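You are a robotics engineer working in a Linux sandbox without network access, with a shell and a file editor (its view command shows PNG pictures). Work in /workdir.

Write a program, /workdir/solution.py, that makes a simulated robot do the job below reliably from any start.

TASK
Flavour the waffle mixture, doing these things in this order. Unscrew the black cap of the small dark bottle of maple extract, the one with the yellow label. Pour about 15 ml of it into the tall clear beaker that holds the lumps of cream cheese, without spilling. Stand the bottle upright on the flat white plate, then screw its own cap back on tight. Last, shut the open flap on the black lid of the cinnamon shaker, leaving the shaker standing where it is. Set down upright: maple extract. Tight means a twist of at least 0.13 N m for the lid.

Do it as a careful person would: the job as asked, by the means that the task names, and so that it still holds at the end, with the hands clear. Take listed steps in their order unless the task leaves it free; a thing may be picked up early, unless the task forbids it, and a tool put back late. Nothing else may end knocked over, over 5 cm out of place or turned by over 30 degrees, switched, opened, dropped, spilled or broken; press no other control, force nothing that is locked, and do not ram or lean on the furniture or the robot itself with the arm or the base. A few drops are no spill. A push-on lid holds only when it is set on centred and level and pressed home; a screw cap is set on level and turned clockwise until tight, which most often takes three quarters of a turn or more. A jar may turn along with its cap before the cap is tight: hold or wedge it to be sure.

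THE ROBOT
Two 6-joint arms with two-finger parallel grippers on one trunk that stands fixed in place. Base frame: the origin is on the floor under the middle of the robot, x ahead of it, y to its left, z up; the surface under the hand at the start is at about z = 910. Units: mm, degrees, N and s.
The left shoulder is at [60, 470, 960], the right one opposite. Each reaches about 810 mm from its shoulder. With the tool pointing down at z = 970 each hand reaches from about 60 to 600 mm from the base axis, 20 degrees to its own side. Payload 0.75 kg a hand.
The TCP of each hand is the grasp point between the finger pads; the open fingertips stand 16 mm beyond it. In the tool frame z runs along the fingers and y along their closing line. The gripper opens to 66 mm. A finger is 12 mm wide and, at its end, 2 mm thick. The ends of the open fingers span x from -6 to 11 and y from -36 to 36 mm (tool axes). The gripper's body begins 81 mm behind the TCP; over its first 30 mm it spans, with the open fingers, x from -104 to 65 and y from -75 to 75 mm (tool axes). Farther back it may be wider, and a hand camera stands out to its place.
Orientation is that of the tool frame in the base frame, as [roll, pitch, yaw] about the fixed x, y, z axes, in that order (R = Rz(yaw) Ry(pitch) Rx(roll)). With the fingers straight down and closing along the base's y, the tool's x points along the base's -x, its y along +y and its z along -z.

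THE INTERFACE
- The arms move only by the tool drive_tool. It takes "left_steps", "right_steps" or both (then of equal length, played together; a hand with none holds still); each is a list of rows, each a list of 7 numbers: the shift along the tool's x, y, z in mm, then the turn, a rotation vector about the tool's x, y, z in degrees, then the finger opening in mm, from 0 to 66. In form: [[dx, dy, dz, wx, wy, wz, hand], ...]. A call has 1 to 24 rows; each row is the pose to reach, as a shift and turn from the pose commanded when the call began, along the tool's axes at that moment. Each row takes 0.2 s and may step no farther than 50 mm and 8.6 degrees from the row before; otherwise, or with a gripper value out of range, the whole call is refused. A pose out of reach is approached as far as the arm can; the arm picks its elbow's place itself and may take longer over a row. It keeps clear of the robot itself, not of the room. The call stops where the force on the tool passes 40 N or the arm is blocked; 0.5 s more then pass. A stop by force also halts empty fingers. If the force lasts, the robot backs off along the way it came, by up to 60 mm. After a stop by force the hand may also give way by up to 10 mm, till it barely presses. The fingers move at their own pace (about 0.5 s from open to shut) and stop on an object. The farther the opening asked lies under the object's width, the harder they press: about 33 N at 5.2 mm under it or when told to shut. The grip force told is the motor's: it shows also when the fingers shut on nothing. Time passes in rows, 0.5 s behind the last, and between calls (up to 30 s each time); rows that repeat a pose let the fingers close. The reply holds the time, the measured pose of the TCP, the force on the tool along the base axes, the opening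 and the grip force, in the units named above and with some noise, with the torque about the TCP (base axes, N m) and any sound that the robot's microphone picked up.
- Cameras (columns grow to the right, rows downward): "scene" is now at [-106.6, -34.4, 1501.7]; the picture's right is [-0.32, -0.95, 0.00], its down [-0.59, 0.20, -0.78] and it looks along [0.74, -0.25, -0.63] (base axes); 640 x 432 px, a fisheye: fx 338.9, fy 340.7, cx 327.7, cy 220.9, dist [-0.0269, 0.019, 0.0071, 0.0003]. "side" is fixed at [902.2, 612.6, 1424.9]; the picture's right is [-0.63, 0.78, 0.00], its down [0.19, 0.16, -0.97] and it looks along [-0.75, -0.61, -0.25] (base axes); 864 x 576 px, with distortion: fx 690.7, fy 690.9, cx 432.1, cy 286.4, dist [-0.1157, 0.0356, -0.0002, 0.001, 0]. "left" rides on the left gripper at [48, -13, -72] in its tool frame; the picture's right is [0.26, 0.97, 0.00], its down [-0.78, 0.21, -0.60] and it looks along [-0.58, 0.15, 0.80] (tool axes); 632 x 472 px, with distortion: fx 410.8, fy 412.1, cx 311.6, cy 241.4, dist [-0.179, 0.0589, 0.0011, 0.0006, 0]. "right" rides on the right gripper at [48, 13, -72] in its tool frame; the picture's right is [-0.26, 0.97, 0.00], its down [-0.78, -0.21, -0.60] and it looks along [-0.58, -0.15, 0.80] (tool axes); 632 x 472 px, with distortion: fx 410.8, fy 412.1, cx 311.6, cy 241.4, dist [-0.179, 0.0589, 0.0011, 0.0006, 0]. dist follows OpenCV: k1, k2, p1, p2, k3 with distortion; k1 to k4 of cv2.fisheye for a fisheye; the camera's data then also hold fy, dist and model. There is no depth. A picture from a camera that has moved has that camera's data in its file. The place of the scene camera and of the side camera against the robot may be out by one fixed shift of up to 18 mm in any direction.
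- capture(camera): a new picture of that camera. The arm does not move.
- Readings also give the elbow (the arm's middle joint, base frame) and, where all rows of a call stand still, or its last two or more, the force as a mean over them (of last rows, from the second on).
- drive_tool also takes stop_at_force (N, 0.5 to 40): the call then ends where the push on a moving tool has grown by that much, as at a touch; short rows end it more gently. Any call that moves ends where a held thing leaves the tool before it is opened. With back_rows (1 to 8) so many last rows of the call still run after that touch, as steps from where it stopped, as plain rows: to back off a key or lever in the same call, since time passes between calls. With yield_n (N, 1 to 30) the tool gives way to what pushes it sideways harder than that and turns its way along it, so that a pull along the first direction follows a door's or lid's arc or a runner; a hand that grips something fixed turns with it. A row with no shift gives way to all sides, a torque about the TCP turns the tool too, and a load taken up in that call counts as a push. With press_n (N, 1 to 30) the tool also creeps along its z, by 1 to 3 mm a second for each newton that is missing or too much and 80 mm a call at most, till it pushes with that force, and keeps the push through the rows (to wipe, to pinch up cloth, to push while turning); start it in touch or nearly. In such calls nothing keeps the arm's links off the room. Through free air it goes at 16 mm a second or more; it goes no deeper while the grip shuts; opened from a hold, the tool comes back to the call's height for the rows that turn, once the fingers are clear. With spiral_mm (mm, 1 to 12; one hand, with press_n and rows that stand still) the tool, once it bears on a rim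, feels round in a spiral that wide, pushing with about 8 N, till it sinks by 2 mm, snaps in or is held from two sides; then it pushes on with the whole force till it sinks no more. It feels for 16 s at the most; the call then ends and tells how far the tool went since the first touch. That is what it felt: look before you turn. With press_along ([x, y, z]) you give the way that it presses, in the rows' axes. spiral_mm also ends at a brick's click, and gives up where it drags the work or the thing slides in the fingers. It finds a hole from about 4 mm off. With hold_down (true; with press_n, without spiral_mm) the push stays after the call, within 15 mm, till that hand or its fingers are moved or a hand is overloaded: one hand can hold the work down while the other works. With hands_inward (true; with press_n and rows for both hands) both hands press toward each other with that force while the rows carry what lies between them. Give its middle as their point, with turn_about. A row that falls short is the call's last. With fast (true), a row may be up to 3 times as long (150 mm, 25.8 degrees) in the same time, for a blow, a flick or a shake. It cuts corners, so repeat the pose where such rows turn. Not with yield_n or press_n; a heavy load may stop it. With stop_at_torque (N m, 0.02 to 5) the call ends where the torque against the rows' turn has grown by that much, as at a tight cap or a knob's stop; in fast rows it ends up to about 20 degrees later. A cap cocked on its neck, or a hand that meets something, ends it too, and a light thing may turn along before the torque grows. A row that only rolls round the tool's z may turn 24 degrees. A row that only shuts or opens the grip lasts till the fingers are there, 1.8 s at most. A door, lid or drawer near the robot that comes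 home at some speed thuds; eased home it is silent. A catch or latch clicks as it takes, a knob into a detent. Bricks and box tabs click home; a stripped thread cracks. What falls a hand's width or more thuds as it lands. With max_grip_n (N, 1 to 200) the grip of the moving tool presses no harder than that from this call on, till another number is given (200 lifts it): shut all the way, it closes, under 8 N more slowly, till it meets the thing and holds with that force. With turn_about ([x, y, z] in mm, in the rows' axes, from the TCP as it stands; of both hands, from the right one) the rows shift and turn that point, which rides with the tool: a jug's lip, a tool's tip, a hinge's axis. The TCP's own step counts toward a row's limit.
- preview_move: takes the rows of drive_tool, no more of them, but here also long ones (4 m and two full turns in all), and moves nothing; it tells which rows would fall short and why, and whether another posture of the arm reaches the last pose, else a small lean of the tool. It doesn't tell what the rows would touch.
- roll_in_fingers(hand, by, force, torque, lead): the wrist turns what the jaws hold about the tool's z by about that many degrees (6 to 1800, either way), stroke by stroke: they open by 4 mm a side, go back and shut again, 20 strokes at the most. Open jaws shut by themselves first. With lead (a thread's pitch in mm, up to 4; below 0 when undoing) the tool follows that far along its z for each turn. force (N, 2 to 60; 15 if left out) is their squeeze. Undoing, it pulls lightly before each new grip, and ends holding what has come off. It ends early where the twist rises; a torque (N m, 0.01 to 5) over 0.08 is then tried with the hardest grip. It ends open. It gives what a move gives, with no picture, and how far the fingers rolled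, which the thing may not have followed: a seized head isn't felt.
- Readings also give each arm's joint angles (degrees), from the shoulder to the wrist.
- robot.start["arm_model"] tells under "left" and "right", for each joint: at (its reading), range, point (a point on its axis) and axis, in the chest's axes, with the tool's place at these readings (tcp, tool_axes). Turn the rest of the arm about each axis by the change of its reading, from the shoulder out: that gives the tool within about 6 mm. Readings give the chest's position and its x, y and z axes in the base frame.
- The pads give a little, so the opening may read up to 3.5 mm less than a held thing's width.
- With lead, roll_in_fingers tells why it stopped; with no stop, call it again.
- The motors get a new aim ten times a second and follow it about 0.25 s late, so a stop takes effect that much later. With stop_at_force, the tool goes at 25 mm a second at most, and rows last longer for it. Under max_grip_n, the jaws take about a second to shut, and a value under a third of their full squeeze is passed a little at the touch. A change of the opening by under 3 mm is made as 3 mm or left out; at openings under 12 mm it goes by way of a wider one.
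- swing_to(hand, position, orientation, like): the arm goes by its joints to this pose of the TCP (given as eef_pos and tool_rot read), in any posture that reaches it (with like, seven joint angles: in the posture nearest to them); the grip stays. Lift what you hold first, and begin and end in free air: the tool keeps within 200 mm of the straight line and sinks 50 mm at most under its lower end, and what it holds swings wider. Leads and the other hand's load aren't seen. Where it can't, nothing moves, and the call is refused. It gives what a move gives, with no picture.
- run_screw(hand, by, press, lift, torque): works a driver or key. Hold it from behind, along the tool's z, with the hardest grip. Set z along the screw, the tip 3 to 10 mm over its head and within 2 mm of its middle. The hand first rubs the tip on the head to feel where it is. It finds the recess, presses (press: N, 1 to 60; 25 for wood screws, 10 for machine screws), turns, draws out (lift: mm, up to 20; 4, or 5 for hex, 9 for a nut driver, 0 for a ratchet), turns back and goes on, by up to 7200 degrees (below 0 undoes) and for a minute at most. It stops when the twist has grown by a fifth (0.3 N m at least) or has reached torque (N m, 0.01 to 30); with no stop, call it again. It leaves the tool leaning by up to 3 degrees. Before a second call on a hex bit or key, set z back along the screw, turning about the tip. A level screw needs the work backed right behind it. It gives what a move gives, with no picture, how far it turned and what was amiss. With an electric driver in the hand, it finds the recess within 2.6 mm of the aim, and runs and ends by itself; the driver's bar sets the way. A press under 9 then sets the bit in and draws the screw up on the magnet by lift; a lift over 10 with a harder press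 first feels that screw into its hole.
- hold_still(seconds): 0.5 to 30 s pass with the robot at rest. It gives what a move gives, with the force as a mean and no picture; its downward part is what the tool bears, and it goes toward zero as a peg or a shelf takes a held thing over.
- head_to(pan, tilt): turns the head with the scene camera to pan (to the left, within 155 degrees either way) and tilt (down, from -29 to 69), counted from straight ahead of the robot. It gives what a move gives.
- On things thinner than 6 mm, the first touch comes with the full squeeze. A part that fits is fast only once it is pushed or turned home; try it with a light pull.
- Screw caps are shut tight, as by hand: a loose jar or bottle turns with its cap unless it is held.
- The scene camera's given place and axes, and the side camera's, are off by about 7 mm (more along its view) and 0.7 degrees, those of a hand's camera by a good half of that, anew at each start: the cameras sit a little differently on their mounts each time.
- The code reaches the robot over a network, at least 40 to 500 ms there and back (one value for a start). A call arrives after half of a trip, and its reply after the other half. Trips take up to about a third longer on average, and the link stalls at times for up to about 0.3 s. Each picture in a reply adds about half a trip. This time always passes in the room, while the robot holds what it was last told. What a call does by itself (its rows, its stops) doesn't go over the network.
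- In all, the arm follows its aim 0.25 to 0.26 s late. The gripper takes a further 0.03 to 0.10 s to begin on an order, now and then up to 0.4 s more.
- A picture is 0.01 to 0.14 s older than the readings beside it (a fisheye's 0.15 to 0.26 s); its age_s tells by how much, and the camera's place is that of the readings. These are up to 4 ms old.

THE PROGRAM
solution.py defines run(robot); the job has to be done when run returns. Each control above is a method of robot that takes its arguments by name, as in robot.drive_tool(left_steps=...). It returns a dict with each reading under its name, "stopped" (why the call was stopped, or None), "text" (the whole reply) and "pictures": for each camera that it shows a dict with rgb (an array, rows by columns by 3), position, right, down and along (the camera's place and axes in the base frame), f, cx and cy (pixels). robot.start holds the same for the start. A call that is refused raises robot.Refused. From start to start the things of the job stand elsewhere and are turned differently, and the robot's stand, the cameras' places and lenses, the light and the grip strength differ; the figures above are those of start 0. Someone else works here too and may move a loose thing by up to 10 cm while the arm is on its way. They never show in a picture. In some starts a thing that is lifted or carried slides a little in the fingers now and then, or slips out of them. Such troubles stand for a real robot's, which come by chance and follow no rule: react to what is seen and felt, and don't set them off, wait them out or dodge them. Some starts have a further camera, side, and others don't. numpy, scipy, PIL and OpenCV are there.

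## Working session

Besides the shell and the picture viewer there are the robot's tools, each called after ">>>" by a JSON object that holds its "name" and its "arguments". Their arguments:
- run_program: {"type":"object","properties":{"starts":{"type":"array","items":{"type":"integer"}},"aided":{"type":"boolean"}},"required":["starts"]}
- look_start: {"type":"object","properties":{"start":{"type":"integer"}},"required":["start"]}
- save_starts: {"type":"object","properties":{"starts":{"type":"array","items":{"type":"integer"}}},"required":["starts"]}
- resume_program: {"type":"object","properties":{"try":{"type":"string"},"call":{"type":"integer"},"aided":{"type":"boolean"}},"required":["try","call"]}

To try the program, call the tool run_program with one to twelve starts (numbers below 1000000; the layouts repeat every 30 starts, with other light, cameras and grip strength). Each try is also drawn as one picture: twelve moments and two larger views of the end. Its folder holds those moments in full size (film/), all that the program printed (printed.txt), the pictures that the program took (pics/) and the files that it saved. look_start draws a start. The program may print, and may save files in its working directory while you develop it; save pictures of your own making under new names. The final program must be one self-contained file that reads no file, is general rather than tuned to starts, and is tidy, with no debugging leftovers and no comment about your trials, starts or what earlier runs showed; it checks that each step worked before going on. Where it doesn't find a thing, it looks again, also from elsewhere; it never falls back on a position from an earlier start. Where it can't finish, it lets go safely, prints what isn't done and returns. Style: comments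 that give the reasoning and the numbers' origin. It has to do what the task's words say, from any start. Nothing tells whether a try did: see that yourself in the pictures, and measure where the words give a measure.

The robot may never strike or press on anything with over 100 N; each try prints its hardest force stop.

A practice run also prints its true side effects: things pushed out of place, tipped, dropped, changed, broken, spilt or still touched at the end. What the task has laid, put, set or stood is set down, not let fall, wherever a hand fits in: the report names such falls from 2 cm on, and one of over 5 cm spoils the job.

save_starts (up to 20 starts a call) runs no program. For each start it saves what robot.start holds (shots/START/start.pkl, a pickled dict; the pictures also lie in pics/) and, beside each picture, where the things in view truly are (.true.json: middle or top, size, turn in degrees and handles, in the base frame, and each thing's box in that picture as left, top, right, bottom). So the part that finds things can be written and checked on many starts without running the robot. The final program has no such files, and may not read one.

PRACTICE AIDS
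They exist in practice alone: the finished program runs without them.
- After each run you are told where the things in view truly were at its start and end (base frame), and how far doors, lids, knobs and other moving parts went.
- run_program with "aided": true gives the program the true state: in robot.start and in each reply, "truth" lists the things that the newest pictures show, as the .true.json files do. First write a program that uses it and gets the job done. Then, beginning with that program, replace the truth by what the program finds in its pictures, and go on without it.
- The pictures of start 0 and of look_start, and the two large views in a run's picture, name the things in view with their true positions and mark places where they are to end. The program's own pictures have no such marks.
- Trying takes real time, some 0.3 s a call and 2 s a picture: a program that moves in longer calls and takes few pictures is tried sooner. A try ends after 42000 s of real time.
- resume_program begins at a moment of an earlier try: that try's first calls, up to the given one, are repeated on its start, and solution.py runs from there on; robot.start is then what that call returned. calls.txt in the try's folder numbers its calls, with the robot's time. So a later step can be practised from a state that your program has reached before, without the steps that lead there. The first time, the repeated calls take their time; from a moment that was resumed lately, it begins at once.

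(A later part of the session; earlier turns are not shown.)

>>> {"name": "run_program", "arguments": {"starts": [180,181,182,183,184,185,186,187,188,189,190,191], "aided": false}}

```text
start 180: the program ran to its end; ended at 494 s after 408 calls; force stops 2, the hardest at 42 N; side effects: none; picture: runs/090_start180/film.png
truly, at the start (base frame, mm): maple extract bottle middle [473.0, -79.0, 955.0], turned -17.0 degrees; mixing beaker middle [375.0, 64.0, 1005.0], turned -117.0 degrees; side plate middle [350.0, -232.0, 920.0], turned 100.0 degrees; cinnamon shaker flap middle [379.0, 180.0, 1055.0], turned to 88.0 degrees (shut 0.0, open 110.0); tongs middle [514.0, -431.0, 925.0], turned -90.0 degrees; cinnamon shaker cap middle [380.0, 180.0, 1029.0], turned -90.0 degrees; cereal bowl middle [564.0, 377.0, 962.0], turned -90.0 degrees; cinnamon shaker middle [380.0, 180.0, 972.0], turned -90.0 degrees; stick blender middle [575.0, -341.0, 940.0], turned -90.0 degrees; blender button middle [575.0, -232.0, 969.0], slid to -0.0 (shut 0.0, open 3.0); cream cheese slice middle [363.0, 70.0, 971.0]
truly, at the end (base frame, mm): maple extract bottle middle [357.0, -230.0, 962.0], turned 152.0 degrees; mixing beaker middle [375.0, 64.0, 1005.0], turned -117.0 degrees; side plate middle [350.0, -232.0, 920.0], turned 100.0 degrees; cinnamon shaker flap middle [366.0, 180.0, 1041.0], turned to -0.0 degrees (shut 0.0, open 110.0); lid middle [357.0, -230.0, 1002.0], turned -154.0 degrees; tongs middle [514.0, -431.0, 925.0], turned -90.0 degrees; cinnamon shaker cap middle [380.0, 180.0, 1029.0], turned -90.0 degrees; cereal bowl middle [564.0, 377.0, 962.0], turned -90.0 degrees; cinnamon shaker middle [380.0, 180.0, 972.0], turned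 -90.0 degrees; stick blender middle [575.0, -341.0, 940.0], turned -90.0 degrees; blender button middle [575.0, -232.0, 969.0], slid to -0.0 (shut 0.0, open 3.0); cream cheese slice middle [363.0, 70.0, 971.0]; paper towel middle [640.0, -638.0, 911.0], its own corners [[503.0, -568.0, 911.0], [508.0, -718.0, 911.0], [777.0, -708.0, 911.0], [772.0, -558.0, 911.0]], 100% lying open
truly, parts that move: cinnamon shaker flap turns from 0 (shut) to 110 (open) degrees: 88 at the start, -0 to 88 on the way, -0 at the end; blender button slides from 0 (shut) to 3 (open) mm: -0 at the start, -0 to -0 on the way, -0 at the end; left gadget drawer slides from 0 (shut) to 360 (open) mm: 0 at the start, 0 to 0 on the way, 0 at the end; right gadget drawer slides from 0 (shut) to 360 (open) mm: 0 at the start, 0 to 0 on the way, 0 at the end; cane syrup bottle flip lid turns from 0 (shut) to 150 (open) degrees: -0 at the start, -0 to -0 on the way, -0 at the end; cutlery drawer slides from 0 (shut) to 360 (open) mm: 0 at the start, 0 to 0 on the way, 0 at the end

start 181: the program ran to its end; ended at 491 s after 397 calls; force stops 4, the hardest at 40 N; side effects: none; picture: runs/090_start181/film.png
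truly, at the start (base frame, mm): maple extract bottle middle [551.0, -137.0, 955.0], turned 64.0 degrees; mixing beaker middle [419.0, -100.0, 1005.0], turned 9.0 degrees; side plate middle [445.0, -391.0, 920.0], turned 161.0 degrees; cinnamon shaker flap middle [479.0, 80.0, 1055.0], turned to 88.0 degrees (shut 0.0, open 110.0); tongs middle [614.0, -531.0, 925.0], turned -90.0 degrees; cream cheese slice middle [421.0, -115.0, 971.0]; blender button middle [675.0, -332.0, 969.0], slid to -0.0 (shut 0.0, open 3.0); stick blender middle [675.0, -441.0, 940.0], turned -90.0 degrees; cream cheese lump middle [415.0, -101.0, 939.0]; lid middle [551.0, -137.0, 995.0], turned 64.0 degrees
truly, at the end (base frame, mm): maple extract bottle middle [455.0, -385.0, 962.0], turned 94.0 degrees; mixing beaker middle [419.0, -100.0, 1005.0], turned 9.0 degrees; side plate middle [445.0, -391.0, 920.0], turned 160.0 degrees; cinnamon shaker flap middle [468.0, 82.0, 1041.0], turned to -0.0 degrees (shut 0.0, open 110.0); lid middle [455.0, -385.0, 1002.0], turned 149.0 degrees; tongs middle [614.0, -531.0, 925.0], turned -90.0 degrees; cream cheese slice middle [421.0, -115.0, 971.0]
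truly, parts that move: cinnamon shaker flap turns from 0 (shut) to 110 (open) degrees: 88 at the start, -0 to 88 on the way, -0 at the end; blender button slides from 0 (shut) to 3 (open) mm: -0 at the start, -0 to -0 on the way, -0 at the end; blender beater disc turns from 0 (shut) to 360 (open) degrees: -0 at the start, -0 to -0 on the way, -0 at the end; left gadget drawer slides from 0 (shut) to 360 (open) mm: 0 at the start, 0 to 0 on the way, 0 at the end; right gadget drawer slides from 0 (shut) to 360 (open) mm: 0 at the start, 0 to 0 on the way, 0 at the end; cutlery drawer slides from 0 (shut) to 360 (open) mm: 0 at the start, 0 to 0 on the way, 0 at the end

start 182: the program ran to its end; ended at 528 s after 413 calls; force stops 2, the hardest at 40 N; side effects: none; picture: runs/090_start182/film.png
truly, at the start (base frame, mm): maple extract bottle middle [265.0, -144.0, 955.0], turned -91.0 degrees; mixing beaker middle [316.0, 0.0, 1005.0], turned 110.0 degrees; side plate middle [335.0, -310.0, 920.0], turned -104.0 degrees; cinnamon shaker flap middle [379.0, 180.0, 1055.0], turned to 88.0 degrees (shut 0.0, open 110.0); tongs middle [514.0, -431.0, 925.0], turned -90.0 degrees; cinnamon shaker cap middle [380.0, 180.0, 1029.0], turned -90.0 degrees; cereal bowl middle [564.0, 377.0, 962.0], turned -90.0 degrees; cinnamon shaker middle [380.0, 180.0, 972.0], turned -90.0 degrees; lid middle [265.0, -144.0, 995.0], turned -91.0 degrees; stick blender middle [575.0, -341.0, 940.0], turned -90.0 degrees; blender button middle [575.0, -232.0, 969.0], slid to -0.0 (shut 0.0, open 3.0)
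truly, at the end (base frame, mm): maple extract bottle middle [331.0, -313.0, 962.0], turned 30.0 degrees; mixing beaker middle [316.0, 0.0, 1005.0], turned 110.0 degrees; side plate middle [335.0, -310.0, 920.0], turned -104.0 degrees; cinnamon shaker flap middle [366.0, 180.0, 1041.0], turned to -0.0 degrees (shut 0.0, open 110.0); lid middle [331.0, -313.0, 1002.0], turned 98.0 degrees; cinnamon shaker cap middle [380.0, 180.0, 1029.0], turned -90.0 degrees; tongs middle [514.0, -431.0, 925.0], turned -90.0 degrees; cereal bowl middle [564.0, 377.0, 962.0], turned -90.0 degrees; cinnamon shaker middle [380.0, 180.0, 972.0], turned -90.0 degrees; stick blender middle [575.0, -341.0, 940.0], turned -90.0 degrees; blender button middle [575.0, -232.0, 969.0], slid to -0.0 (shut 0.0, open 3.0)
truly, parts that move: cinnamon shaker flap turns from 0 (shut) to 110 (open) degrees: 88 at the start, -0 to 88 on the way, -0 at the end; blender button slides from 0 (shut) to 3 (open) mm: -0 at the start, -0 to -0 on the way, -0 at the end; left gadget drawer slides from 0 (shut) to 360 (open) mm: 0 at the start, 0 to 0 on the way, 0 at the end; cutlery drawer slides from 0 (shut) to 360 (open) mm: 0 at the start, 0 to 0 on the way, 0 at the end; right gadget drawer slides from 0 (shut) to 360 (open) mm: 0 at the start, 0 to 0 on the way, 0 at the end

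start 183: the program ran to its end; ended at 476 s after 383 calls; force stops 4, the hardest at 40 N; side effects: none; picture: runs/090_start183/film.png
truly, at the start (base frame, mm): maple extract bottle middle [457.0, 2.0, 955.0], turned 72.0 degrees; mixing beaker middle [496.0, 120.0, 1005.0], turned 5.0 degrees; side plate middle [385.0, -221.0, 920.0], turned 52.0 degrees; cinnamon shaker flap middle [429.0, 230.0, 1055.0], turned to 88.0 degrees (shut 0.0, open 110.0); cinnamon shaker cap middle [430.0, 230.0, 1029.0], turned -90.0 degrees; cinnamon shaker middle [430.0, 230.0, 972.0], turned -90.0 degrees; tongs middle [564.0, -381.0, 925.0], turned -90.0 degrees; cereal bowl middle [614.0, 427.0, 962.0], turned -90.0 degrees; blender beater disc middle [625.0, -467.0, 940.0], turned to -0.0 degrees (shut 0.0, open 360.0)
truly, at the end (base frame, mm): maple extract bottle middle [384.0, -222.0, 962.0], turned 163.0 degrees; mixing beaker middle [496.0, 120.0, 1005.0], turned 5.0 degrees; side plate middle [385.0, -221.0, 920.0], turned 51.0 degrees; cinnamon shaker flap middle [416.0, 230.0, 1041.0], turned to -0.0 degrees (shut 0.0, open 110.0); cinnamon shaker cap middle [430.0, 230.0, 1029.0], turned -90.0 degrees; lid middle [384.0, -222.0, 1002.0], turned -139.0 degrees; cinnamon shaker middle [430.0, 230.0, 972.0], turned -90.0 degrees; tongs middle [564.0, -381.0, 925.0], turned -90.0 degrees; cereal bowl middle [614.0, 427.0, 962.0], turned -90.0 degrees; blender beater disc middle [625.0, -467.0, 940.0], turned to -0.0 degrees (shut 0.0, open 360.0)
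truly, parts that move: cinnamon shaker flap turns from 0 (shut) to 110 (open) degrees: 88 at the start, -0 to 88 on the way, -0 at the end; blender beater disc turns from 0 (shut) to 360 (open) degrees: -0 at the start, -0 to -0 on the way, -0 at the end; blender button slides from 0 (shut) to 3 (open) mm: -0 at the start, -0 to -0 on the way, -0 at the end; left gadget drawer slides from 0 (shut) to 360 (open) mm: 0 at the start, 0 to 0 on the way, 0 at the end; cutlery drawer slides from 0 (shut) to 360 (open) mm: 0 at the start, 0 to 0 on the way, 0 at the end; right gadget drawer slides from 0 (shut) to 360 (open) mm: 0 at the start, 0 to 0 on the way, 0 at the end

start 184: the program ran to its end; ended at 378 s after 300 calls; force stops 1, the hardest at 40 N; side effects: none; picture: runs/090_start184/film.png
truly, at the start (base frame, mm): maple extract bottle middle [296.0, -269.0, 955.0], turned 83.0 degrees; mixing beaker middle [340.0, -63.0, 1005.0], turned -180.0 degrees; side plate middle [345.0, -424.0, 920.0], turned -66.0 degrees; cinnamon shaker flap middle [379.0, 130.0, 1055.0], turned to 88.0 degrees (shut 0.0, open 110.0); lid middle [296.0, -269.0, 995.0], turned 83.0 degrees; tongs middle [514.0, -481.0, 925.0], turned -90.0 degrees; cereal bowl middle [564.0, 327.0, 962.0], turned -90.0 degrees; cinnamon shaker cap middle [380.0, 130.0, 1029.0], turned -90.0 degrees; stick blender middle [575.0, -391.0, 940.0], turned -90.0 degrees; blender button middle [575.0, -282.0, 969.0], slid to -0.0 (shut 0.0, open 3.0); cinnamon shaker middle [380.0, 130.0, 972.0], turned -90.0 degrees; left gadget drawer middle [447.0, -343.0, 758.0], slid to 0.0 (shut 0.0, open 360.0)
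truly, at the end (base frame, mm): maple extract bottle middle [350.0, -420.0, 962.0], turned -136.0 degrees; mixing beaker middle [340.0, -63.0, 1005.0], turned -180.0 degrees; side plate middle [345.0, -424.0, 920.0], turned -67.0 degrees; cinnamon shaker flap middle [366.0, 130.0, 1041.0], turned to -0.0 degrees (shut 0.0, open 110.0); lid middle [350.0, -420.0, 1002.0], turned -70.0 degrees; tongs middle [514.0, -481.0, 925.0], turned -90.0 degrees; cereal bowl middle [564.0, 327.0, 962.0], turned -90.0 degrees; cinnamon shaker cap middle [380.0, 130.0, 1029.0], turned -90.0 degrees; stick blender middle [575.0, -391.0, 940.0], turned -90.0 degrees; blender button middle [575.0, -282.0, 969.0], slid to -0.0 (shut 0.0, open 3.0); cinnamon shaker middle [380.0, 130.0, 972.0], turned -90.0 degrees; left gadget drawer middle [447.0, -343.0, 758.0], slid to 0.0 (shut 0.0, open 360.0)
truly, parts that move: cinnamon shaker flap turns from 0 (shut) to 110 (open) degrees: 88 at the start, -0 to 88 on the way, -0 at the end; blender button slides from 0 (shut) to 3 (open) mm: -0 at the start, -0 to -0 on the way, -0 at the end; left gadget drawer slides from 0 (shut) to 360 (open) mm: 0 at the start, 0 to 0 on the way, 0 at the end; cutlery drawer slides from 0 (shut) to 360 (open) mm: 0 at the start, 0 to 0 on the way, 0 at the end; right gadget drawer slides from 0 (shut) to 360 (open) mm: 0 at the start, 0 to 0 on the way, 0 at the end

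start 185: the program ran to its end; ended at 374 s after 287 calls; force stops 1, the hardest at 40 N; side effects: none; picture: runs/090_start185/film.png
truly, at the start (base frame, mm): maple extract bottle middle [349.0, -127.0, 955.0], turned -50.0 degrees; mixing beaker middle [424.0, 46.0, 1005.0], turned -7.0 degrees; side plate middle [327.0, -289.0, 920.0], turned -146.0 degrees; cinnamon shaker flap middle [379.0, 180.0, 1055.0], turned to 88.0 degrees (shut 0.0, open 110.0); tongs middle [514.0, -431.0, 925.0], turned -90.0 degrees; cinnamon shaker cap middle [380.0, 180.0, 1029.0], turned -90.0 degrees; cereal bowl middle [564.0, 377.0, 962.0], turned -90.0 degrees; cinnamon shaker middle [380.0, 180.0, 972.0], turned -90.0 degrees; lid middle [349.0, -127.0, 995.0], turned -50.0 degrees; stick blender middle [575.0, -341.0, 940.0], turned -90.0 degrees; blender button middle [575.0, -232.0, 969.0], slid to -0.0 (shut 0.0, open 3.0)
truly, at the end (base frame, mm): maple extract bottle middle [327.0, -285.0, 962.0], turned 142.0 degrees; mixing beaker middle [424.0, 46.0, 1005.0], turned -7.0 degrees; side plate middle [327.0, -289.0, 920.0], turned -147.0 degrees; cinnamon shaker flap middle [366.0, 180.0, 1041.0], turned to -0.0 degrees (shut 0.0, open 110.0); lid middle [327.0, -285.0, 1002.0], turned -151.0 degrees; tongs middle [514.0, -431.0, 925.0], turned -90.0 degrees; cinnamon shaker cap middle [380.0, 180.0, 1029.0], turned -90.0 degrees; cereal bowl middle [564.0, 377.0, 962.0], turned -90.0 degrees; cinnamon shaker middle [380.0, 180.0, 972.0], turned -90.0 degrees; stick blender middle [575.0, -341.0, 940.0], turned -90.0 degrees; blender button middle [575.0, -232.0, 969.0], slid to -0.0 (shut 0.0, open 3.0)
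truly, parts that move: cinnamon shaker flap turns from 0 (shut) to 110 (open) degrees: 88 at the start, -0 to 88 on the way, -0 at the end; blender button slides from 0 (shut) to 3 (open) mm: -0 at the start, -0 to -0 on the way, -0 at the end; left gadget drawer slides from 0 (shut) to 360 (open) mm: 0 at the start, 0 to 0 on the way, 0 at the end; cutlery drawer slides from 0 (shut) to 360 (open) mm: 0 at the start, 0 to 0 on the way, 0 at the end; right gadget drawer slides from 0 (shut) to 360 (open) mm: 0 at the start, 0 to 0 on the way, 0 at the end

start 186: the program ran to its end; ended at 442 s after 379 calls; force stops 1, the hardest at 40 N; side effects: none; picture: runs/090_start186/film.png
truly, at the start (base frame, mm): maple extract bottle middle [355.0, -183.0, 955.0], turned -11.0 degrees; mixing beaker middle [326.0, 47.0, 1005.0], turned -166.0 degrees; side plate middle [390.0, -313.0, 920.0], turned 90.0 degrees; cinnamon shaker flap middle [379.0, 180.0, 1055.0], turned to 88.0 degrees (shut 0.0, open 110.0); tongs middle [514.0, -431.0, 925.0], turned -90.0 degrees; cinnamon shaker cap middle [380.0, 180.0, 1029.0], turned -90.0 degrees; lid middle [355.0, -183.0, 995.0], turned -11.0 degrees; cereal bowl middle [564.0, 377.0, 962.0], turned -90.0 degrees; cinnamon shaker middle [380.0, 180.0, 972.0], turned -90.0 degrees; stick blender middle [575.0, -341.0, 940.0], turned -90.0 degrees; blender button middle [575.0, -232.0, 969.0], slid to -0.0 (shut 0.0, open 3.0)
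truly, at the end (base frame, mm): maple extract bottle middle [407.0, -329.0, 962.0], turned 141.0 degrees; mixing beaker middle [326.0, 47.0, 1005.0], turned -166.0 degrees; side plate middle [390.0, -313.0, 920.0], turned 90.0 degrees; cinnamon shaker flap middle [366.0, 180.0, 1041.0], turned to -0.0 degrees (shut 0.0, open 110.0); lid middle [407.0, -329.0, 1002.0], turned -175.0 degrees; tongs middle [514.0, -431.0, 925.0], turned -90.0 degrees; cinnamon shaker cap middle [380.0, 180.0, 1029.0], turned -90.0 degrees; cereal bowl middle [564.0, 377.0, 962.0], turned -90.0 degrees; cinnamon shaker middle [380.0, 180.0, 972.0], turned -90.0 degrees; stick blender middle [575.0, -341.0, 940.0], turned -90.0 degrees; blender button middle [575.0, -232.0, 969.0], slid to -0.0 (shut 0.0, open 3.0)
truly, parts that move: cinnamon shaker flap turns from 0 (shut) to 110 (open) degrees: 88 at the start, -0 to 88 on the way, -0 at the end; blender button slides from 0 (shut) to 3 (open) mm: -0 at the start, -0 to -0 on the way, -0 at the end; left gadget drawer slides from 0 (shut) to 360 (open) mm: 0 at the start, 0 to 0 on the way, 0 at the end; cutlery drawer slides from 0 (shut) to 360 (open) mm: 0 at the start, 0 to 0 on the way, 0 at the end; right gadget drawer slides from 0 (shut) to 360 (open) mm: 0 at the start, 0 to 0 on the way, 0 at the end

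start 187: the program ran to its end; ended at 477 s after 417 calls; force stops 1, the hardest at 40 N; side effects: none; picture: runs/090_start187/film.png
truly, at the start (base frame, mm): maple extract bottle middle [374.0, -193.0, 955.0], turned -5.0 degrees; mixing beaker middle [416.0, 36.0, 1005.0], turned 116.0 degrees; side plate middle [329.0, -374.0, 920.0], turned 100.0 degrees; cinnamon shaker flap middle [379.0, 180.0, 1055.0], turned to 88.0 degrees (shut 0.0, open 110.0); tongs middle [514.0, -431.0, 925.0], turned -90.0 degrees; cinnamon shaker cap middle [380.0, 180.0, 1029.0], turned -90.0 degrees; lid middle [374.0, -193.0, 995.0], turned -5.0 degrees; cereal bowl middle [564.0, 377.0, 962.0], turned -90.0 degrees; cinnamon shaker middle [380.0, 180.0, 972.0], turned -90.0 degrees; stick blender middle [575.0, -341.0, 940.0], turned -90.0 degrees; blender button middle [575.0, -232.0, 969.0], slid to -0.0 (shut 0.0, open 3.0)
truly, at the end (base frame, mm): maple extract bottle middle [331.0, -371.0, 962.0], turned 132.0 degrees; mixing beaker middle [416.0, 36.0, 1005.0], turned 116.0 degrees; side plate middle [329.0, -374.0, 920.0], turned 100.0 degrees; cinnamon shaker flap middle [366.0, 180.0, 1041.0], turned to -0.0 degrees (shut 0.0, open 110.0); lid middle [331.0, -371.0, 1002.0], turned -166.0 degrees; tongs middle [514.0, -431.0, 925.0], turned -90.0 degrees; cinnamon shaker cap middle [380.0, 180.0, 1029.0], turned -90.0 degrees; cereal bowl middle [564.0, 377.0, 962.0], turned -90.0 degrees; cinnamon shaker middle [380.0, 180.0, 972.0], turned -90.0 degrees; stick blender middle [575.0, -341.0, 940.0], turned -90.0 degrees; blender button middle [575.0, -232.0, 969.0], slid to -0.0 (shut 0.0, open 3.0)
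truly, parts that move: cinnamon shaker flap turns from 0 (shut) to 110 (open) degrees: 88 at the start, -0 to 88 on the way, -0 at the end; blender button slides from 0 (shut) to 3 (open) mm: -0 at the start, -0 to -0 on the way, -0 at the end; left gadget drawer slides from 0 (shut) to 360 (open) mm: 0 at the start, 0 to 0 on the way, 0 at the end; cutlery drawer slides from 0 (shut) to 360 (open) mm: 0 at the start, 0 to 0 on the way, 0 at the end; right gadget drawer slides from 0 (shut) to 360 (open) mm: 0 at the start, 0 to 0 on the way, 0 at the end

start 188: the program ran to its end; ended at 571 s after 373 calls; force stops 1, the hardest at 40 N; side effects: none; picture: runs/090_start188/film.png
truly, at the start (base frame, mm): maple extract bottle middle [364.0, 30.0, 955.0], turned -102.0 degrees; mixing beaker middle [450.0, 46.0, 1005.0], turned -90.0 degrees; side plate middle [342.0, -172.0, 920.0], turned 19.0 degrees; cinnamon shaker flap middle [379.0, 180.0, 1055.0], turned to 88.0 degrees (shut 0.0, open 110.0); tongs middle [514.0, -431.0, 925.0], turned -90.0 degrees; cinnamon shaker cap middle [380.0, 180.0, 1029.0], turned -90.0 degrees; cereal bowl middle [564.0, 377.0, 962.0], turned -90.0 degrees; cinnamon shaker middle [380.0, 180.0, 972.0], turned -90.0 degrees; stick blender middle [575.0, -341.0, 940.0], turned -90.0 degrees; blender button middle [575.0, -232.0, 969.0], slid to -0.0 (shut 0.0, open 3.0); paper towel middle [640.0, -638.0, 911.0], its own corners [[503.0, -568.0, 911.0], [508.0, -718.0, 911.0], [777.0, -708.0, 911.0], [772.0, -558.0, 911.0]], 100% lying open
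truly, at the end (base frame, mm): maple extract bottle middle [368.0, -191.0, 962.0], turned -104.0 degrees; mixing beaker middle [450.0, 46.0, 1005.0], turned -90.0 degrees; side plate middle [342.0, -172.0, 920.0], turned 19.0 degrees; cinnamon shaker flap middle [379.0, 180.0, 1055.0], turned to 88.0 degrees (shut 0.0, open 110.0); lid middle [368.0, -191.0, 1002.0], turned -40.0 degrees; tongs middle [514.0, -431.0, 925.0], turned -90.0 degrees; cinnamon shaker cap middle [380.0, 180.0, 1029.0], turned -90.0 degrees; cereal bowl middle [564.0, 377.0, 962.0], turned -90.0 degrees; cinnamon shaker middle [380.0, 180.0, 972.0], turned -90.0 degrees; stick blender middle [575.0, -341.0, 940.0], turned -90.0 degrees; blender button middle [575.0, -232.0, 969.0], slid to -0.0 (shut 0.0, open 3.0)
truly, parts that move: cinnamon shaker flap turns from 0 (shut) to 110 (open) degrees: 88 at the start, 88 to 88 on the way, 88 at the end; blender button slides from 0 (shut) to 3 (open) mm: -0 at the start, -0 to -0 on the way, -0 at the end; cutlery drawer slides from 0 (shut) to 360 (open) mm: 0 at the start, 0 to 0 on the way, 0 at the end; left gadget drawer slides from 0 (shut) to 360 (open) mm: 0 at the start, 0 to 0 on the way, 0 at the end; right gadget drawer slides from 0 (shut) to 360 (open) mm: 0 at the start, 0 to 0 on the way, 0 at the end; blender beater disc turns from 0 (shut) to 360 (open) degrees: -0 at the start, -0 to -0 on the way, -0 at the end
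Not done: screw the cap on tight: the bottle is not between the right hand's fingers.
Not done: shut the shaker's flap.

start 189: the program ran to its end; ended at 623 s after 452 calls; force stops 3, the hardest at 40 N; side effects: none; picture: runs/090_start189/film.png
truly, at the start (base frame, mm): maple extract bottle middle [475.0, -138.0, 955.0], turned 114.0 degrees; mixing beaker middle [500.0, 18.0, 1005.0], turned 178.0 degrees; side plate middle [376.0, -448.0, 920.0], turned 40.0 degrees; cinnamon shaker flap middle [429.0, 130.0, 1055.0], turned to 88.0 degrees (shut 0.0, open 110.0); tongs middle [564.0, -481.0, 925.0], turned -90.0 degrees; cinnamon shaker cap middle [430.0, 130.0, 1029.0], turned -90.0 degrees; cereal bowl middle [614.0, 327.0, 962.0], turned -90.0 degrees; lid middle [475.0, -138.0, 995.0], turned 114.0 degrees; cinnamon shaker middle [430.0, 130.0, 972.0], turned -90.0 degrees; stick blender middle [625.0, -391.0, 940.0], turned -90.0 degrees; blender button middle [625.0, -282.0, 969.0], slid to -0.0 (shut 0.0, open 3.0)
truly, at the end (base frame, mm): maple extract bottle middle [379.0, -442.0, 962.0], turned -124.0 degrees; mixing beaker middle [500.0, 18.0, 1005.0], turned 178.0 degrees; side plate middle [376.0, -448.0, 920.0], turned 39.0 degrees; cinnamon shaker flap middle [416.0, 130.0, 1041.0], turned to -0.0 degrees (shut 0.0, open 110.0); lid middle [379.0, -442.0, 1002.0], turned -50.0 degrees; tongs middle [564.0, -481.0, 925.0], turned -90.0 degrees; cinnamon shaker cap middle [430.0, 130.0, 1029.0], turned -90.0 degrees; cereal bowl middle [614.0, 327.0, 962.0], turned -90.0 degrees; cinnamon shaker middle [430.0, 130.0, 972.0], turned -90.0 degrees; stick blender middle [625.0, -391.0, 940.0], turned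 -90.0 degrees; blender button middle [625.0, -282.0, 969.0], slid to -0.0 (shut 0.0, open 3.0)
truly, parts that move: cinnamon shaker flap turns from 0 (shut) to 110 (open) degrees: 88 at the start, -0 to 88 on the way, -0 at the end; blender button slides from 0 (shut) to 3 (open) mm: -0 at the start, -0 to -0 on the way, -0 at the end; left gadget drawer slides from 0 (shut) to 360 (open) mm: 0 at the start, 0 to 0 on the way, 0 at the end; right gadget drawer slides from 0 (shut) to 360 (open) mm: 0 at the start, 0 to 0 on the way, 0 at the end; cutlery drawer slides from 0 (shut) to 360 (open) mm: 0 at the start, 0 to 0 on the way, 0 at the end

start 190: the program ran to its end; ended at 391 s after 323 calls; force stops 3, the hardest at 40 N; side effects: none; picture: runs/090_start190/film.png
truly, at the start (base frame, mm): maple extract bottle middle [368.0, -5.0, 955.0], turned 11.0 degrees; mixing beaker middle [474.0, -24.0, 1005.0], turned -24.0 degrees; side plate middle [414.0, -222.0, 920.0], turned -115.0 degrees; cinnamon shaker flap middle [429.0, 130.0, 1055.0], turned to 88.0 degrees (shut 0.0, open 110.0); tongs middle [564.0, -481.0, 925.0], turned -90.0 degrees; cinnamon shaker cap middle [430.0, 130.0, 1029.0], turned -90.0 degrees; cereal bowl middle [614.0, 327.0, 962.0], turned -90.0 degrees; cinnamon shaker middle [430.0, 130.0, 972.0], turned -90.0 degrees; stick blender middle [625.0, -391.0, 940.0], turned -90.0 degrees; blender button middle [625.0, -282.0, 969.0], slid to -0.0 (shut 0.0, open 3.0)
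truly, at the end (base frame, mm): maple extract bottle middle [420.0, -220.0, 962.0], turned 180.0 degrees; mixing beaker middle [474.0, -24.0, 1005.0], turned -24.0 degrees; side plate middle [414.0, -222.0, 920.0], turned -115.0 degrees; cinnamon shaker flap middle [416.0, 130.0, 1041.0], turned to -0.0 degrees (shut 0.0, open 110.0); lid middle [420.0, -220.0, 1002.0], turned -111.0 degrees; tongs middle [564.0, -481.0, 925.0], turned -90.0 degrees; cinnamon shaker cap middle [430.0, 130.0, 1029.0], turned -90.0 degrees; cereal bowl middle [614.0, 327.0, 962.0], turned -90.0 degrees; cinnamon shaker middle [430.0, 130.0, 972.0], turned -90.0 degrees; stick blender middle [625.0, -391.0, 940.0], turned -90.0 degrees; blender button middle [625.0, -282.0, 969.0], slid to -0.0 (shut 0.0, open 3.0)
truly, parts that move: cinnamon shaker flap turns from 0 (shut) to 110 (open) degrees: 88 at the start, -0 to 88 on the way, -0 at the end; blender button slides from 0 (shut) to 3 (open) mm: -0 at the start, -0 to -0 on the way, -0 at the end; cutlery drawer slides from 0 (shut) to 360 (open) mm: 0 at the start, 0 to 0 on the way, 0 at the end; left gadget drawer slides from 0 (shut) to 360 (open) mm: 0 at the start, 0 to 0 on the way, 0 at the end; right gadget drawer slides from 0 (shut) to 360 (open) mm: 0 at the start, 0 to 0 on the way, 0 at the end

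start 191: the program ran to its end; ended at 544 s after 407 calls; force stops 0; side effects: none; picture: runs/090_start191/film.png
truly, at the start (base frame, mm): maple extract bottle middle [562.0, -35.0, 955.0], turned 61.0 degrees; mixing beaker middle [605.0, 125.0, 1005.0], turned 98.0 degrees; side plate middle [535.0, -244.0, 920.0], turned 134.0 degrees; cinnamon shaker flap middle [579.0, 280.0, 1055.0], turned to 88.0 degrees (shut 0.0, open 110.0); cinnamon shaker cap middle [580.0, 280.0, 1029.0], turned -90.0 degrees; cinnamon shaker middle [580.0, 280.0, 972.0], turned -90.0 degrees
truly, at the end (base frame, mm): maple extract bottle middle [520.0, -247.0, 962.0], turned -156.0 degrees; mixing beaker middle [605.0, 125.0, 1005.0], turned 98.0 degrees; side plate middle [535.0, -244.0, 920.0], turned 133.0 degrees; cinnamon shaker flap middle [566.0, 280.0, 1041.0], turned to -0.0 degrees (shut 0.0, open 110.0); cinnamon shaker cap middle [580.0, 280.0, 1029.0], turned -90.0 degrees; lid middle [520.0, -247.0, 1002.0], turned -93.0 degrees; cinnamon shaker middle [580.0, 280.0, 972.0], turned -90.0 degrees
truly, parts that move: cinnamon shaker flap turns from 0 (shut) to 110 (open) degrees: 88 at the start, -0 to 88 on the way, -0 at the end; blender button slides from 0 (shut) to 3 (open) mm: -0 at the start, -0 to -0 on the way, -0 at the end; left gadget drawer slides from 0 (shut) to 360 (open) mm: 0 at the start, 0 to 0 on the way, 0 at the end; right gadget drawer slides from 0 (shut) to 360 (open) mm: 0 at the start, 0 to 0 on the way, 0 at the end; cutlery drawer slides from 0 (shut) to 360 (open) mm: 0 at the start, 0 to 0 on the way, 0 at the end
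```

```bash
cd /workdir; cat runs/090_start188/printed.txt; tail -45 runs/090_start188/calls.txt | cut -c1-100 | paste - - - ; ls runs/090_start188/pics | grep png | tail -24 | paste - - - - - -; cat src/f_cap.py; cat src/h_run.py
```

```text
Not done: screw the cap on tight: the bottle is not between the right hand's fingers.
Not done: shut the shaker's flap.
329 497.2 s capture	330 499.6 s drive_tool	331 500.7 s drive_tool
332 501.8 s drive_tool	333 502.9 s drive_tool	334 504.0 s drive_tool
335 504.4 s capture	336 506.9 s drive_tool	337 508.0 s drive_tool
338 509.1 s drive_tool	339 511.0 s drive_tool	340 512.9 s drive_tool
341 514.8 s drive_tool	342 516.7 s drive_tool	343 518.6 s drive_tool
344 520.5 s drive_tool	345 522.4 s drive_tool	346 523.6 s drive_tool
347 525.5 s drive_tool	348 527.5 s drive_tool	349 528.8 s drive_tool
350 530.1 s drive_tool	351 532.0 s drive_tool	352 535.9 s drive_tool
353 536.2 s capture	354 538.7 s drive_tool	355 539.8 s drive_tool
356 540.9 s drive_tool	357 542.0 s drive_tool	358 543.1 s drive_tool
359 545.0 s drive_tool	360 546.9 s drive_tool	361 548.8 s drive_tool
362 550.8 s drive_tool	363 552.1 s drive_tool	364 553.2 s drive_tool
365 555.3 s drive_tool	366 557.6 s drive_tool	367 558.0 s capture
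368 559.0 s capture	369 561.2 s drive_tool	370 562.9 s drive_tool
371 568.6 s drive_tool	372 570.1 s drive_tool	373 571.2 s drive_tool
197_right.png	199_right.png	201_right.png	203_right.png	205_right.png	211_right.png
223_right.png	233_right.png	242_right.png	244_scene.png	245_right.png	260_right.png
264_right.png	273_right.png	278_right.png	280_right.png	288_right.png	293_right.png
294_right.png	367_right.png	373_right.png	393_right.png	407_right.png	408_right.png

    # ---- back to the right hand and onto the plate

    def hand_back(self):
        """Both arms return to the postures in which the cap came off, where the right hand has the
        neck between its open fingers and sees what is left to correct."""
        right = self.right
        self.back_to_station()
        neck, down = right.forward(self.station[right])[:2]
        bottle = Found(neck - (TOP_GRIP + 4) * UP, UP, 1.0)  # an unscrewed cap stands 4 mm higher
        self.travel(right, neck + 65 * UP, down, self.station[right], [(*neck[:2], 40, neck[2])])
        right.go(neck + 10 * UP, down, speed=60)
        for _ in range(3):
            bottle = self.centre_on(UNCAPPED, bottle, BOTTLE_HEIGHT + 6)
            right.roll_to(-CROSSED)
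            right.go(bottle.point(CARRY_GRIP), right.axes, within=2, speed=50)
            right.set_fingers(0)
            if right.holds(2 * BOTTLE_RADIUS):
                self.hang(bottle)
                self.release(self.left)
                return self.look_at_load()
            right.set_fingers(OPEN)
            self.withdraw(BOTTLE_HEIGHT + 12 - CARRY_GRIP)
            right.roll_to(UNWOUND)
        raise Trouble("the right hand cannot take the bottle back")

    def plate_spot(self, foot):
        """The plate's middle; if that is at the end of the hand's reach, a nearer part of its floor."""
        inward = flat(self.right.shoulder - foot)
        return at_height(foot + unit(inward) * np.clip(norm(inward) - 490, 0, 25), COUNTER + PLATE_FLOOR)

    def look_at_plate(self):
        self.survey("plate")
        foot = self.place("plate")
        if norm(flat(foot - self.right.tcp)) < 60:
            rim = self.right.look().find(PLATE_RIM, foot, 30, lean=1, rise=10)
            foot = rim.foot if rim.score > 0.35 else foot
        return self.plate_spot(foot)

    def stand_on_plate(self):
        self.hand_back()
        stood = self.set_down(self.plate_spot(self.place("plate")), self.look_at_plate)
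        # With empty fingers the whole bottle shows: its height, and by its lean the wrist's own.
        self.right.go(stood + UP * (BOTTLE_HEIGHT + 12), self.right.axes, speed=80)
        self.right.roll_to(UNWOUND)
        self.stood = self.centre_on(UNCAPPED, Found(stood, UP, 1.0), BOTTLE_HEIGHT + 6, standing=True).foot
        self.withdraw(45)

    # ---- the cap on the counter

    def seek(self, name, shape, least, near, far, height, roll, **doubt):
        """Find a thing from above with the right hand's camera, all round if it is not where it was."""
        arm = self.right
        for reach, turn in ((25, roll), (far, 0), (far, 120), (far, -120)):
            axes = self.down(near, turn)
            rise = next((h for h in range(60, 0, -10) if reach > 25 and arm.reaches(near + UP * (height + h), axes)), 0)
            lookout = arm.leaning(near + UP * (height + rise), axes)
            if arm.clearance(arm.needed(*lookout), self.tall_things()) < 0:
                continue
            self.travel(arm, *lookout, speed=120)
            view = arm.look()
            found = view.find(shape, near, reach, **doubt)
            if found.score > least:
                return found, view
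        raise Trouble(f"cannot find the {name} again")

    def see_cap(self):
        """The cap, with the hand over it, and the picture that shows it."""
        for _ in range(4):
            cap, view = self.seek("cap", LONE_CAP, 0.45, self.cap, ROLLED, 90, 0, lean=2, rise=12)
            self.cap = at_height(cap.foot, COUNTER)
            if norm(flat(cap.foot - self.right.tcp)) < 25:
                return cap, view
        raise Trouble("the cap's place keeps changing")

    def grip_cap(self, cap, way):
        """Close the fingers on it. They open only a little, to fit between things."""
        arm = self.right
        axes, (_, _, grasp, _) = self.grasp_poses(cap.point(CAP.middle) - CAP.middle * UP, way)
        arm.go(grasp - 26 * axes[:, 2], axes, within=2, speed=80)
        doubt = 6 if way[0] == 90 else 14  # the arm's errors change with the wrist's posture
        seen = arm.look().find(CAP, cap.foot, doubt + 4, cap.axis, lean=1, rise=doubt)
        if seen.score < 0.4:
            raise Lost("the cap is not between the right hand's fingers")
        grasp = grasp + seen.foot - cap.foot
        arm.set_fingers(CAP_WIDTH + 12)
        arm.descend(grasp, axes, within=1.5, speed=40)
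        arm.set_fingers(0)
        arm.check_hold(CAP_WIDTH)
        self.hang_cap(way[3] + arm.tcp[2] - grasp[2])

    def lift_cap(self):
        arm = self.right
        arm.go(arm.tcp + 20 * UP, arm.axes, within=10, speed=50)
        arm.go(arm.tcp + 50 * UP, arm.axes, within=10, speed=80)
        arm.check_hold(CAP_WIDTH)

    def barest_roll(self, foot, view, rolls):
        """The roll that keeps the hand off tall things and has plain, pale ground under the fingertips."""
        tips = np.array([(x, side * y, 0) for x in range(-8, 14, 3) for side in (-1, 1) for y in range(19, 29, 3)])
        rolls = [roll for roll in rolls if abs(roll) <= WOUND and self.room_for(foot, (90, 0, roll, CAP_GRIP)) > 5]
        if not rolls:
            raise Trouble("no room or reach to take the cap")
        light = [view.at(view.light, foot + tips @ self.down(foot, roll).T) for roll in rolls]
        return rolls[np.argmax(np.percentile(np.nan_to_num(light, nan=0.6), 10, axis=1) - np.abs(rolls) / 2000)]

    def right_cap(self):
        """One step toward having the cap top up on the bare spot; tells if it is so already. It is
        first brought there, if lying then with its axis the way it is tipped, and then tipped."""
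        standing, view = self.see_cap()
        lying = view.find_lying(CAP, standing.point(CAP_WIDTH / 2), 8)
        cap = max(standing, lying, key=lambda found: found.score)
        room, swerve = max((min(self.room_for(self.spot, (pitch, swerve, 0, CAP_GRIP)) for pitch in TIPPING), swerve)
                           for swerve in range(-90, 91, 30))
        along = (self.right.azimuth(cap.foot) - bearing(cap.axis) + 90) % 180 - 90  # the roll to close across it
        if norm(flat(cap.foot - self.spot)) > 40 or (cap is lying and abs((along + swerve + 90) % 180 - 90) > 25):
            rolls = along + np.array([-180, 0, 180]) if cap is lying else range(-180, 180, 15)
            way, pitch = (90, 0, self.barest_roll(standing.foot, view, rolls), CAP_GRIP), 90
        elif cap is standing and not shows_hollow(view, cap):
            return True
        elif room > 5:
            way, pitch = (TIPPING[0], swerve, 0, CAP_GRIP + 3), TIPPING[1]
        else:
            raise Trouble("no room or reach to turn the cap over")
        self.grip_cap(cap, way)
        self.lift_cap()
        self.set_cap_aside(pitch=pitch, swerve=swerve)
        return False

    def recover_cap(self):
        """A cap that has slipped out lies under the place where the hand stopped, any way up."""
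        self.cap = at_height(self.right.tcp, COUNTER)
        for _ in range(10):
            self.right.set_fingers(OPEN)
            try:
                if self.right_cap():
                    return
            except Lost:
                self.cap = at_height(self.right.tcp, COUNTER)
        raise Trouble("cannot stand the dropped cap up")

    # ---- the cap goes back on

    def cap_depth(self):
        """How far the held cap's rim seems to be beyond the TCP. The line of sight to its top is
        surer than the distance, so it is cut with the tool's axis."""
        arm = self.right
        cap = arm.in_room(self.hanging)
        cap = arm.in_hand(arm.look().find(CAP_TOP, cap.foot - 4 * UP, 3, cap.axis, lean=2, rise=10))
        if cap.score < 0.3:
            return self.hanging.foot[2] + self.cap_error
        sight = cap.point(CAP_HEIGHT) - arm.eye
        return arm.eye[2] - sight[2] * (arm.eye[:2] @ sight[:2]) / (sight[:2] @ sight[:2]) + CAP_HEIGHT

    def pick_cap(self):
        """Two grips, a quarter turn apart, slide the cap onto the axis that the wrist rolls about."""
        arm = self.right
        cap = self.see_cap()[0]
        if norm(flat(cap.foot - self.spot)) > 50:
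            raise Lost("the cap is not where it was set down")
        self.grip_cap(cap, (90, 0, 0, CAP_GRIP))
        arm.set_fingers(CAP_WIDTH + 10)
        arm.roll_to(arm.order[5] - 90)
        arm.set_fingers(0)
        arm.check_hold(CAP_WIDTH)
        self.hang_cap(self.hanging.foot[2])
        self.cap_error = self.cap_depth() - self.hanging.foot[2]
        self.lift_cap()

    def find_mouth(self):
        """With the cap hovering over it, and the wrist rolled as it will be to set the cap on, since
        the hand sags toward its heavy side. The cap hides the neck, so the bottle's height and lean
        are taken as known. Also notes whether the cap has slid in the fingers."""
        arm, height = self.right, BOTTLE_HEIGHT + CAP_HEIGHT + 25
        for _ in range(5):
            bottle = self.seek("bottle", UNCAPPED, 0.2, self.stood, MOVED, height, UNWOUND, lean=0.1, rise=0.2)[0]
            self.stood = at_height(bottle.foot, self.stood[2])
            if norm(flat(bottle.foot - arm.tcp)) < 6:
                break
        arm.check_hold(CAP_WIDTH)
        self.hang_cap(max(self.cap_depth() - self.cap_error, self.hanging.foot[2] - 1))  # it only slides out
        return self.stood + BOTTLE_HEIGHT * UP

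    def bottle_came_along(self):
        """Whether the bottle hangs from the lifted cap, which then has gone on unnoticed. Seen from
        above, the label's height is good to about 12 mm."""
        label = self.right.look().find(LABELLED, self.stood + 30 * UP, 6, lean=2, rise=14)
        return label.score > 0.35 and label.foot[2] > self.stood[2] + 20

    def set_cap_on(self):
        """The cap has little over a millimetre of play. Where it lands on the lip, it is lifted and
        tried beside; it is on when it has sunk over the neck, which it does by 11 mm."""
        arm = self.right
        # A honeycomb of places from the middle outward, and farther along the camera's line of sight.
        # The hand drifts outward by 1.2 mm as it comes down.
        nudges = sorted(([1.9 * (i + j / 2), 1.65 * j, 0] for i in range(-3, 4) for j in range(-2, 3)),
                        key=lambda nudge: math.hypot(0.7 * nudge[0], nudge[1])) - np.array([1.2, 0, 0])
        for count in (7, 15, 15, 15):
            mouth = self.find_mouth()
            axes = self.down(mouth, UNWOUND)
            touches = [mouth[2] + self.hanging.foot[2]]  # the TCP's height at the lip: as seen, then as felt
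            for nudge in nudges[:count] @ axes.T:
                lip = np.median(touches[-3:])
                landing = arm.needed(at_height(mouth + nudge, lip), axes)
                arm.go(*arm.on_arc(landing, 16), within=3, speed=40)
                arm.sink_to(lip + 6)
                over = max(arm.tcp[2] - lip, 4)
                arm.trim(*arm.on_arc(landing, over), 0.6)
                arm.lower(over + 16, by_shoulder=True)
                if arm.tcp[2] < lip - 6:
                    return arm.set_fingers(OPEN)
                touches.append(arm.tcp[2])
            arm.go(*arm.on_arc(landing, 25), within=5, speed=40)
            if self.bottle_came_along():
                arm.lower(45, by_shoulder=True)
                return arm.set_fingers(OPEN)
        raise Trouble("the cap does not go onto the neck")

    def screw_stroke(self, force, prove):
        """Turn clockwise while pressing down, then let go. Once the cap is seated the bottle turns
        along, at a twist that grows with the push. To prove it tight, that twist has to be such,
        over 140 degrees, that the harder push of a last quick nip makes more than enough of it."""
        arm = self.right
        resting, twists, tight = arm.order, [], False
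        for _ in range(36):
            if arm.order[5] > WOUND - 1:
                break
            if arm.pressing() < 0.8 * force:  # at the outset, and after a stop has taken the push off
                arm.bear_down(force)
            elif arm.bear_down(force, min(35, WOUND - arm.order[5])):
                twists.append(arm.read("wrist_torque")[2] - WRIST_FRICTION)
                if tight := prove and len(twists) > 3 and np.mean(twists[-4:]) * NIP / force > 1.1 * TIGHT:
                    arm.push(NIP - force, min(24, WOUND + 8 - arm.order[5]), turn=125, fast=True)
                    break
        arm.drive(np.r_[resting[:5], arm.joints[5]], speed=40)
        arm.set_fingers(OPEN)
        return tight

    def screw_tight(self):
        """The left hand seldom reaches the plate, so the bottle is held by pressing it down. A light
        stroke runs the cap down its thread; then it has to prove tight in two fresh grips."""
        arm, proofs = self.right, 0
        for stroke in range(7):
            arm.roll_to(UNWOUND)
            self.stood = self.centre_on(CAPPED, Found(self.stood, UP, 1.0), SCREW_GRIP, standing=True).foot
            arm.set_fingers(0)
            arm.check_hold(CAP_WIDTH)  # the bare neck is 17 mm wide
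            # The stop goes by a reading with the friction in it, which grows as the elbow straightens.
            force = np.interp(arm.joints[2], (42, 70), (18, 27)) if stroke else 12
            proofs += self.screw_stroke(force, prove=stroke > 0)
            if proofs == 2:
                return
        raise Trouble("the cap does not tighten")

    def cap_bottle(self):
        for _ in range(3):
            try:
                self.pick_cap()
                self.set_cap_on()
                self.screw_tight()
                break
            except Lost:
                self.recover_cap()
        else:
            raise Trouble("the cap keeps slipping from the fingers")
        self.withdraw(45)
        self.see_bottle(CAPPED, Found(self.stood, UP, 1.0), standing=True)
        self.go_home(self.right)

    # ---- giving up

    def let_go(self):
        """Set down on the bare spot whatever is held, and take both hands clear."""
        left, right = self.left, self.right
        if left.joints[4] < 0 and not left.load:
            self.release(left)
        for last_load in (False, True):
            if right.load and right.gap > CAP_WIDTH / 2:
                self.set_aside()
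            self.start_over()
            if last_load or not left.load or left.gap < CAP_WIDTH / 2:
                break
            self.hand_back()
        self.go_home(left)


def run(robot):
    job = Job(robot)
    steps = [("unscrew the cap", job.open_bottle), ("pour 15 ml into the beaker", job.pour),
             ("stand the bottle on the plate", job.stand_on_plate), ("screw the cap on tight", job.cap_bottle),
             ("shut the shaker's flap", job.shut_flap)]
    for number, (name, step) in enumerate(steps):
        try:
            step()
        except (Trouble, robot.Refused) as trouble:
            print(f"Not done: {name}: {trouble}.")
            if step == job.pour:  # the bottle is best put away and shut all the same
                continue
            for name, _ in steps[number + 1:]:
                print(f"Not done: {name}.")
            try:
                job.let_go()
            except (Trouble, robot.Refused) as trouble:
                print(f"The hands stay as they are, rather than drop anything: {trouble}.")
            return
```

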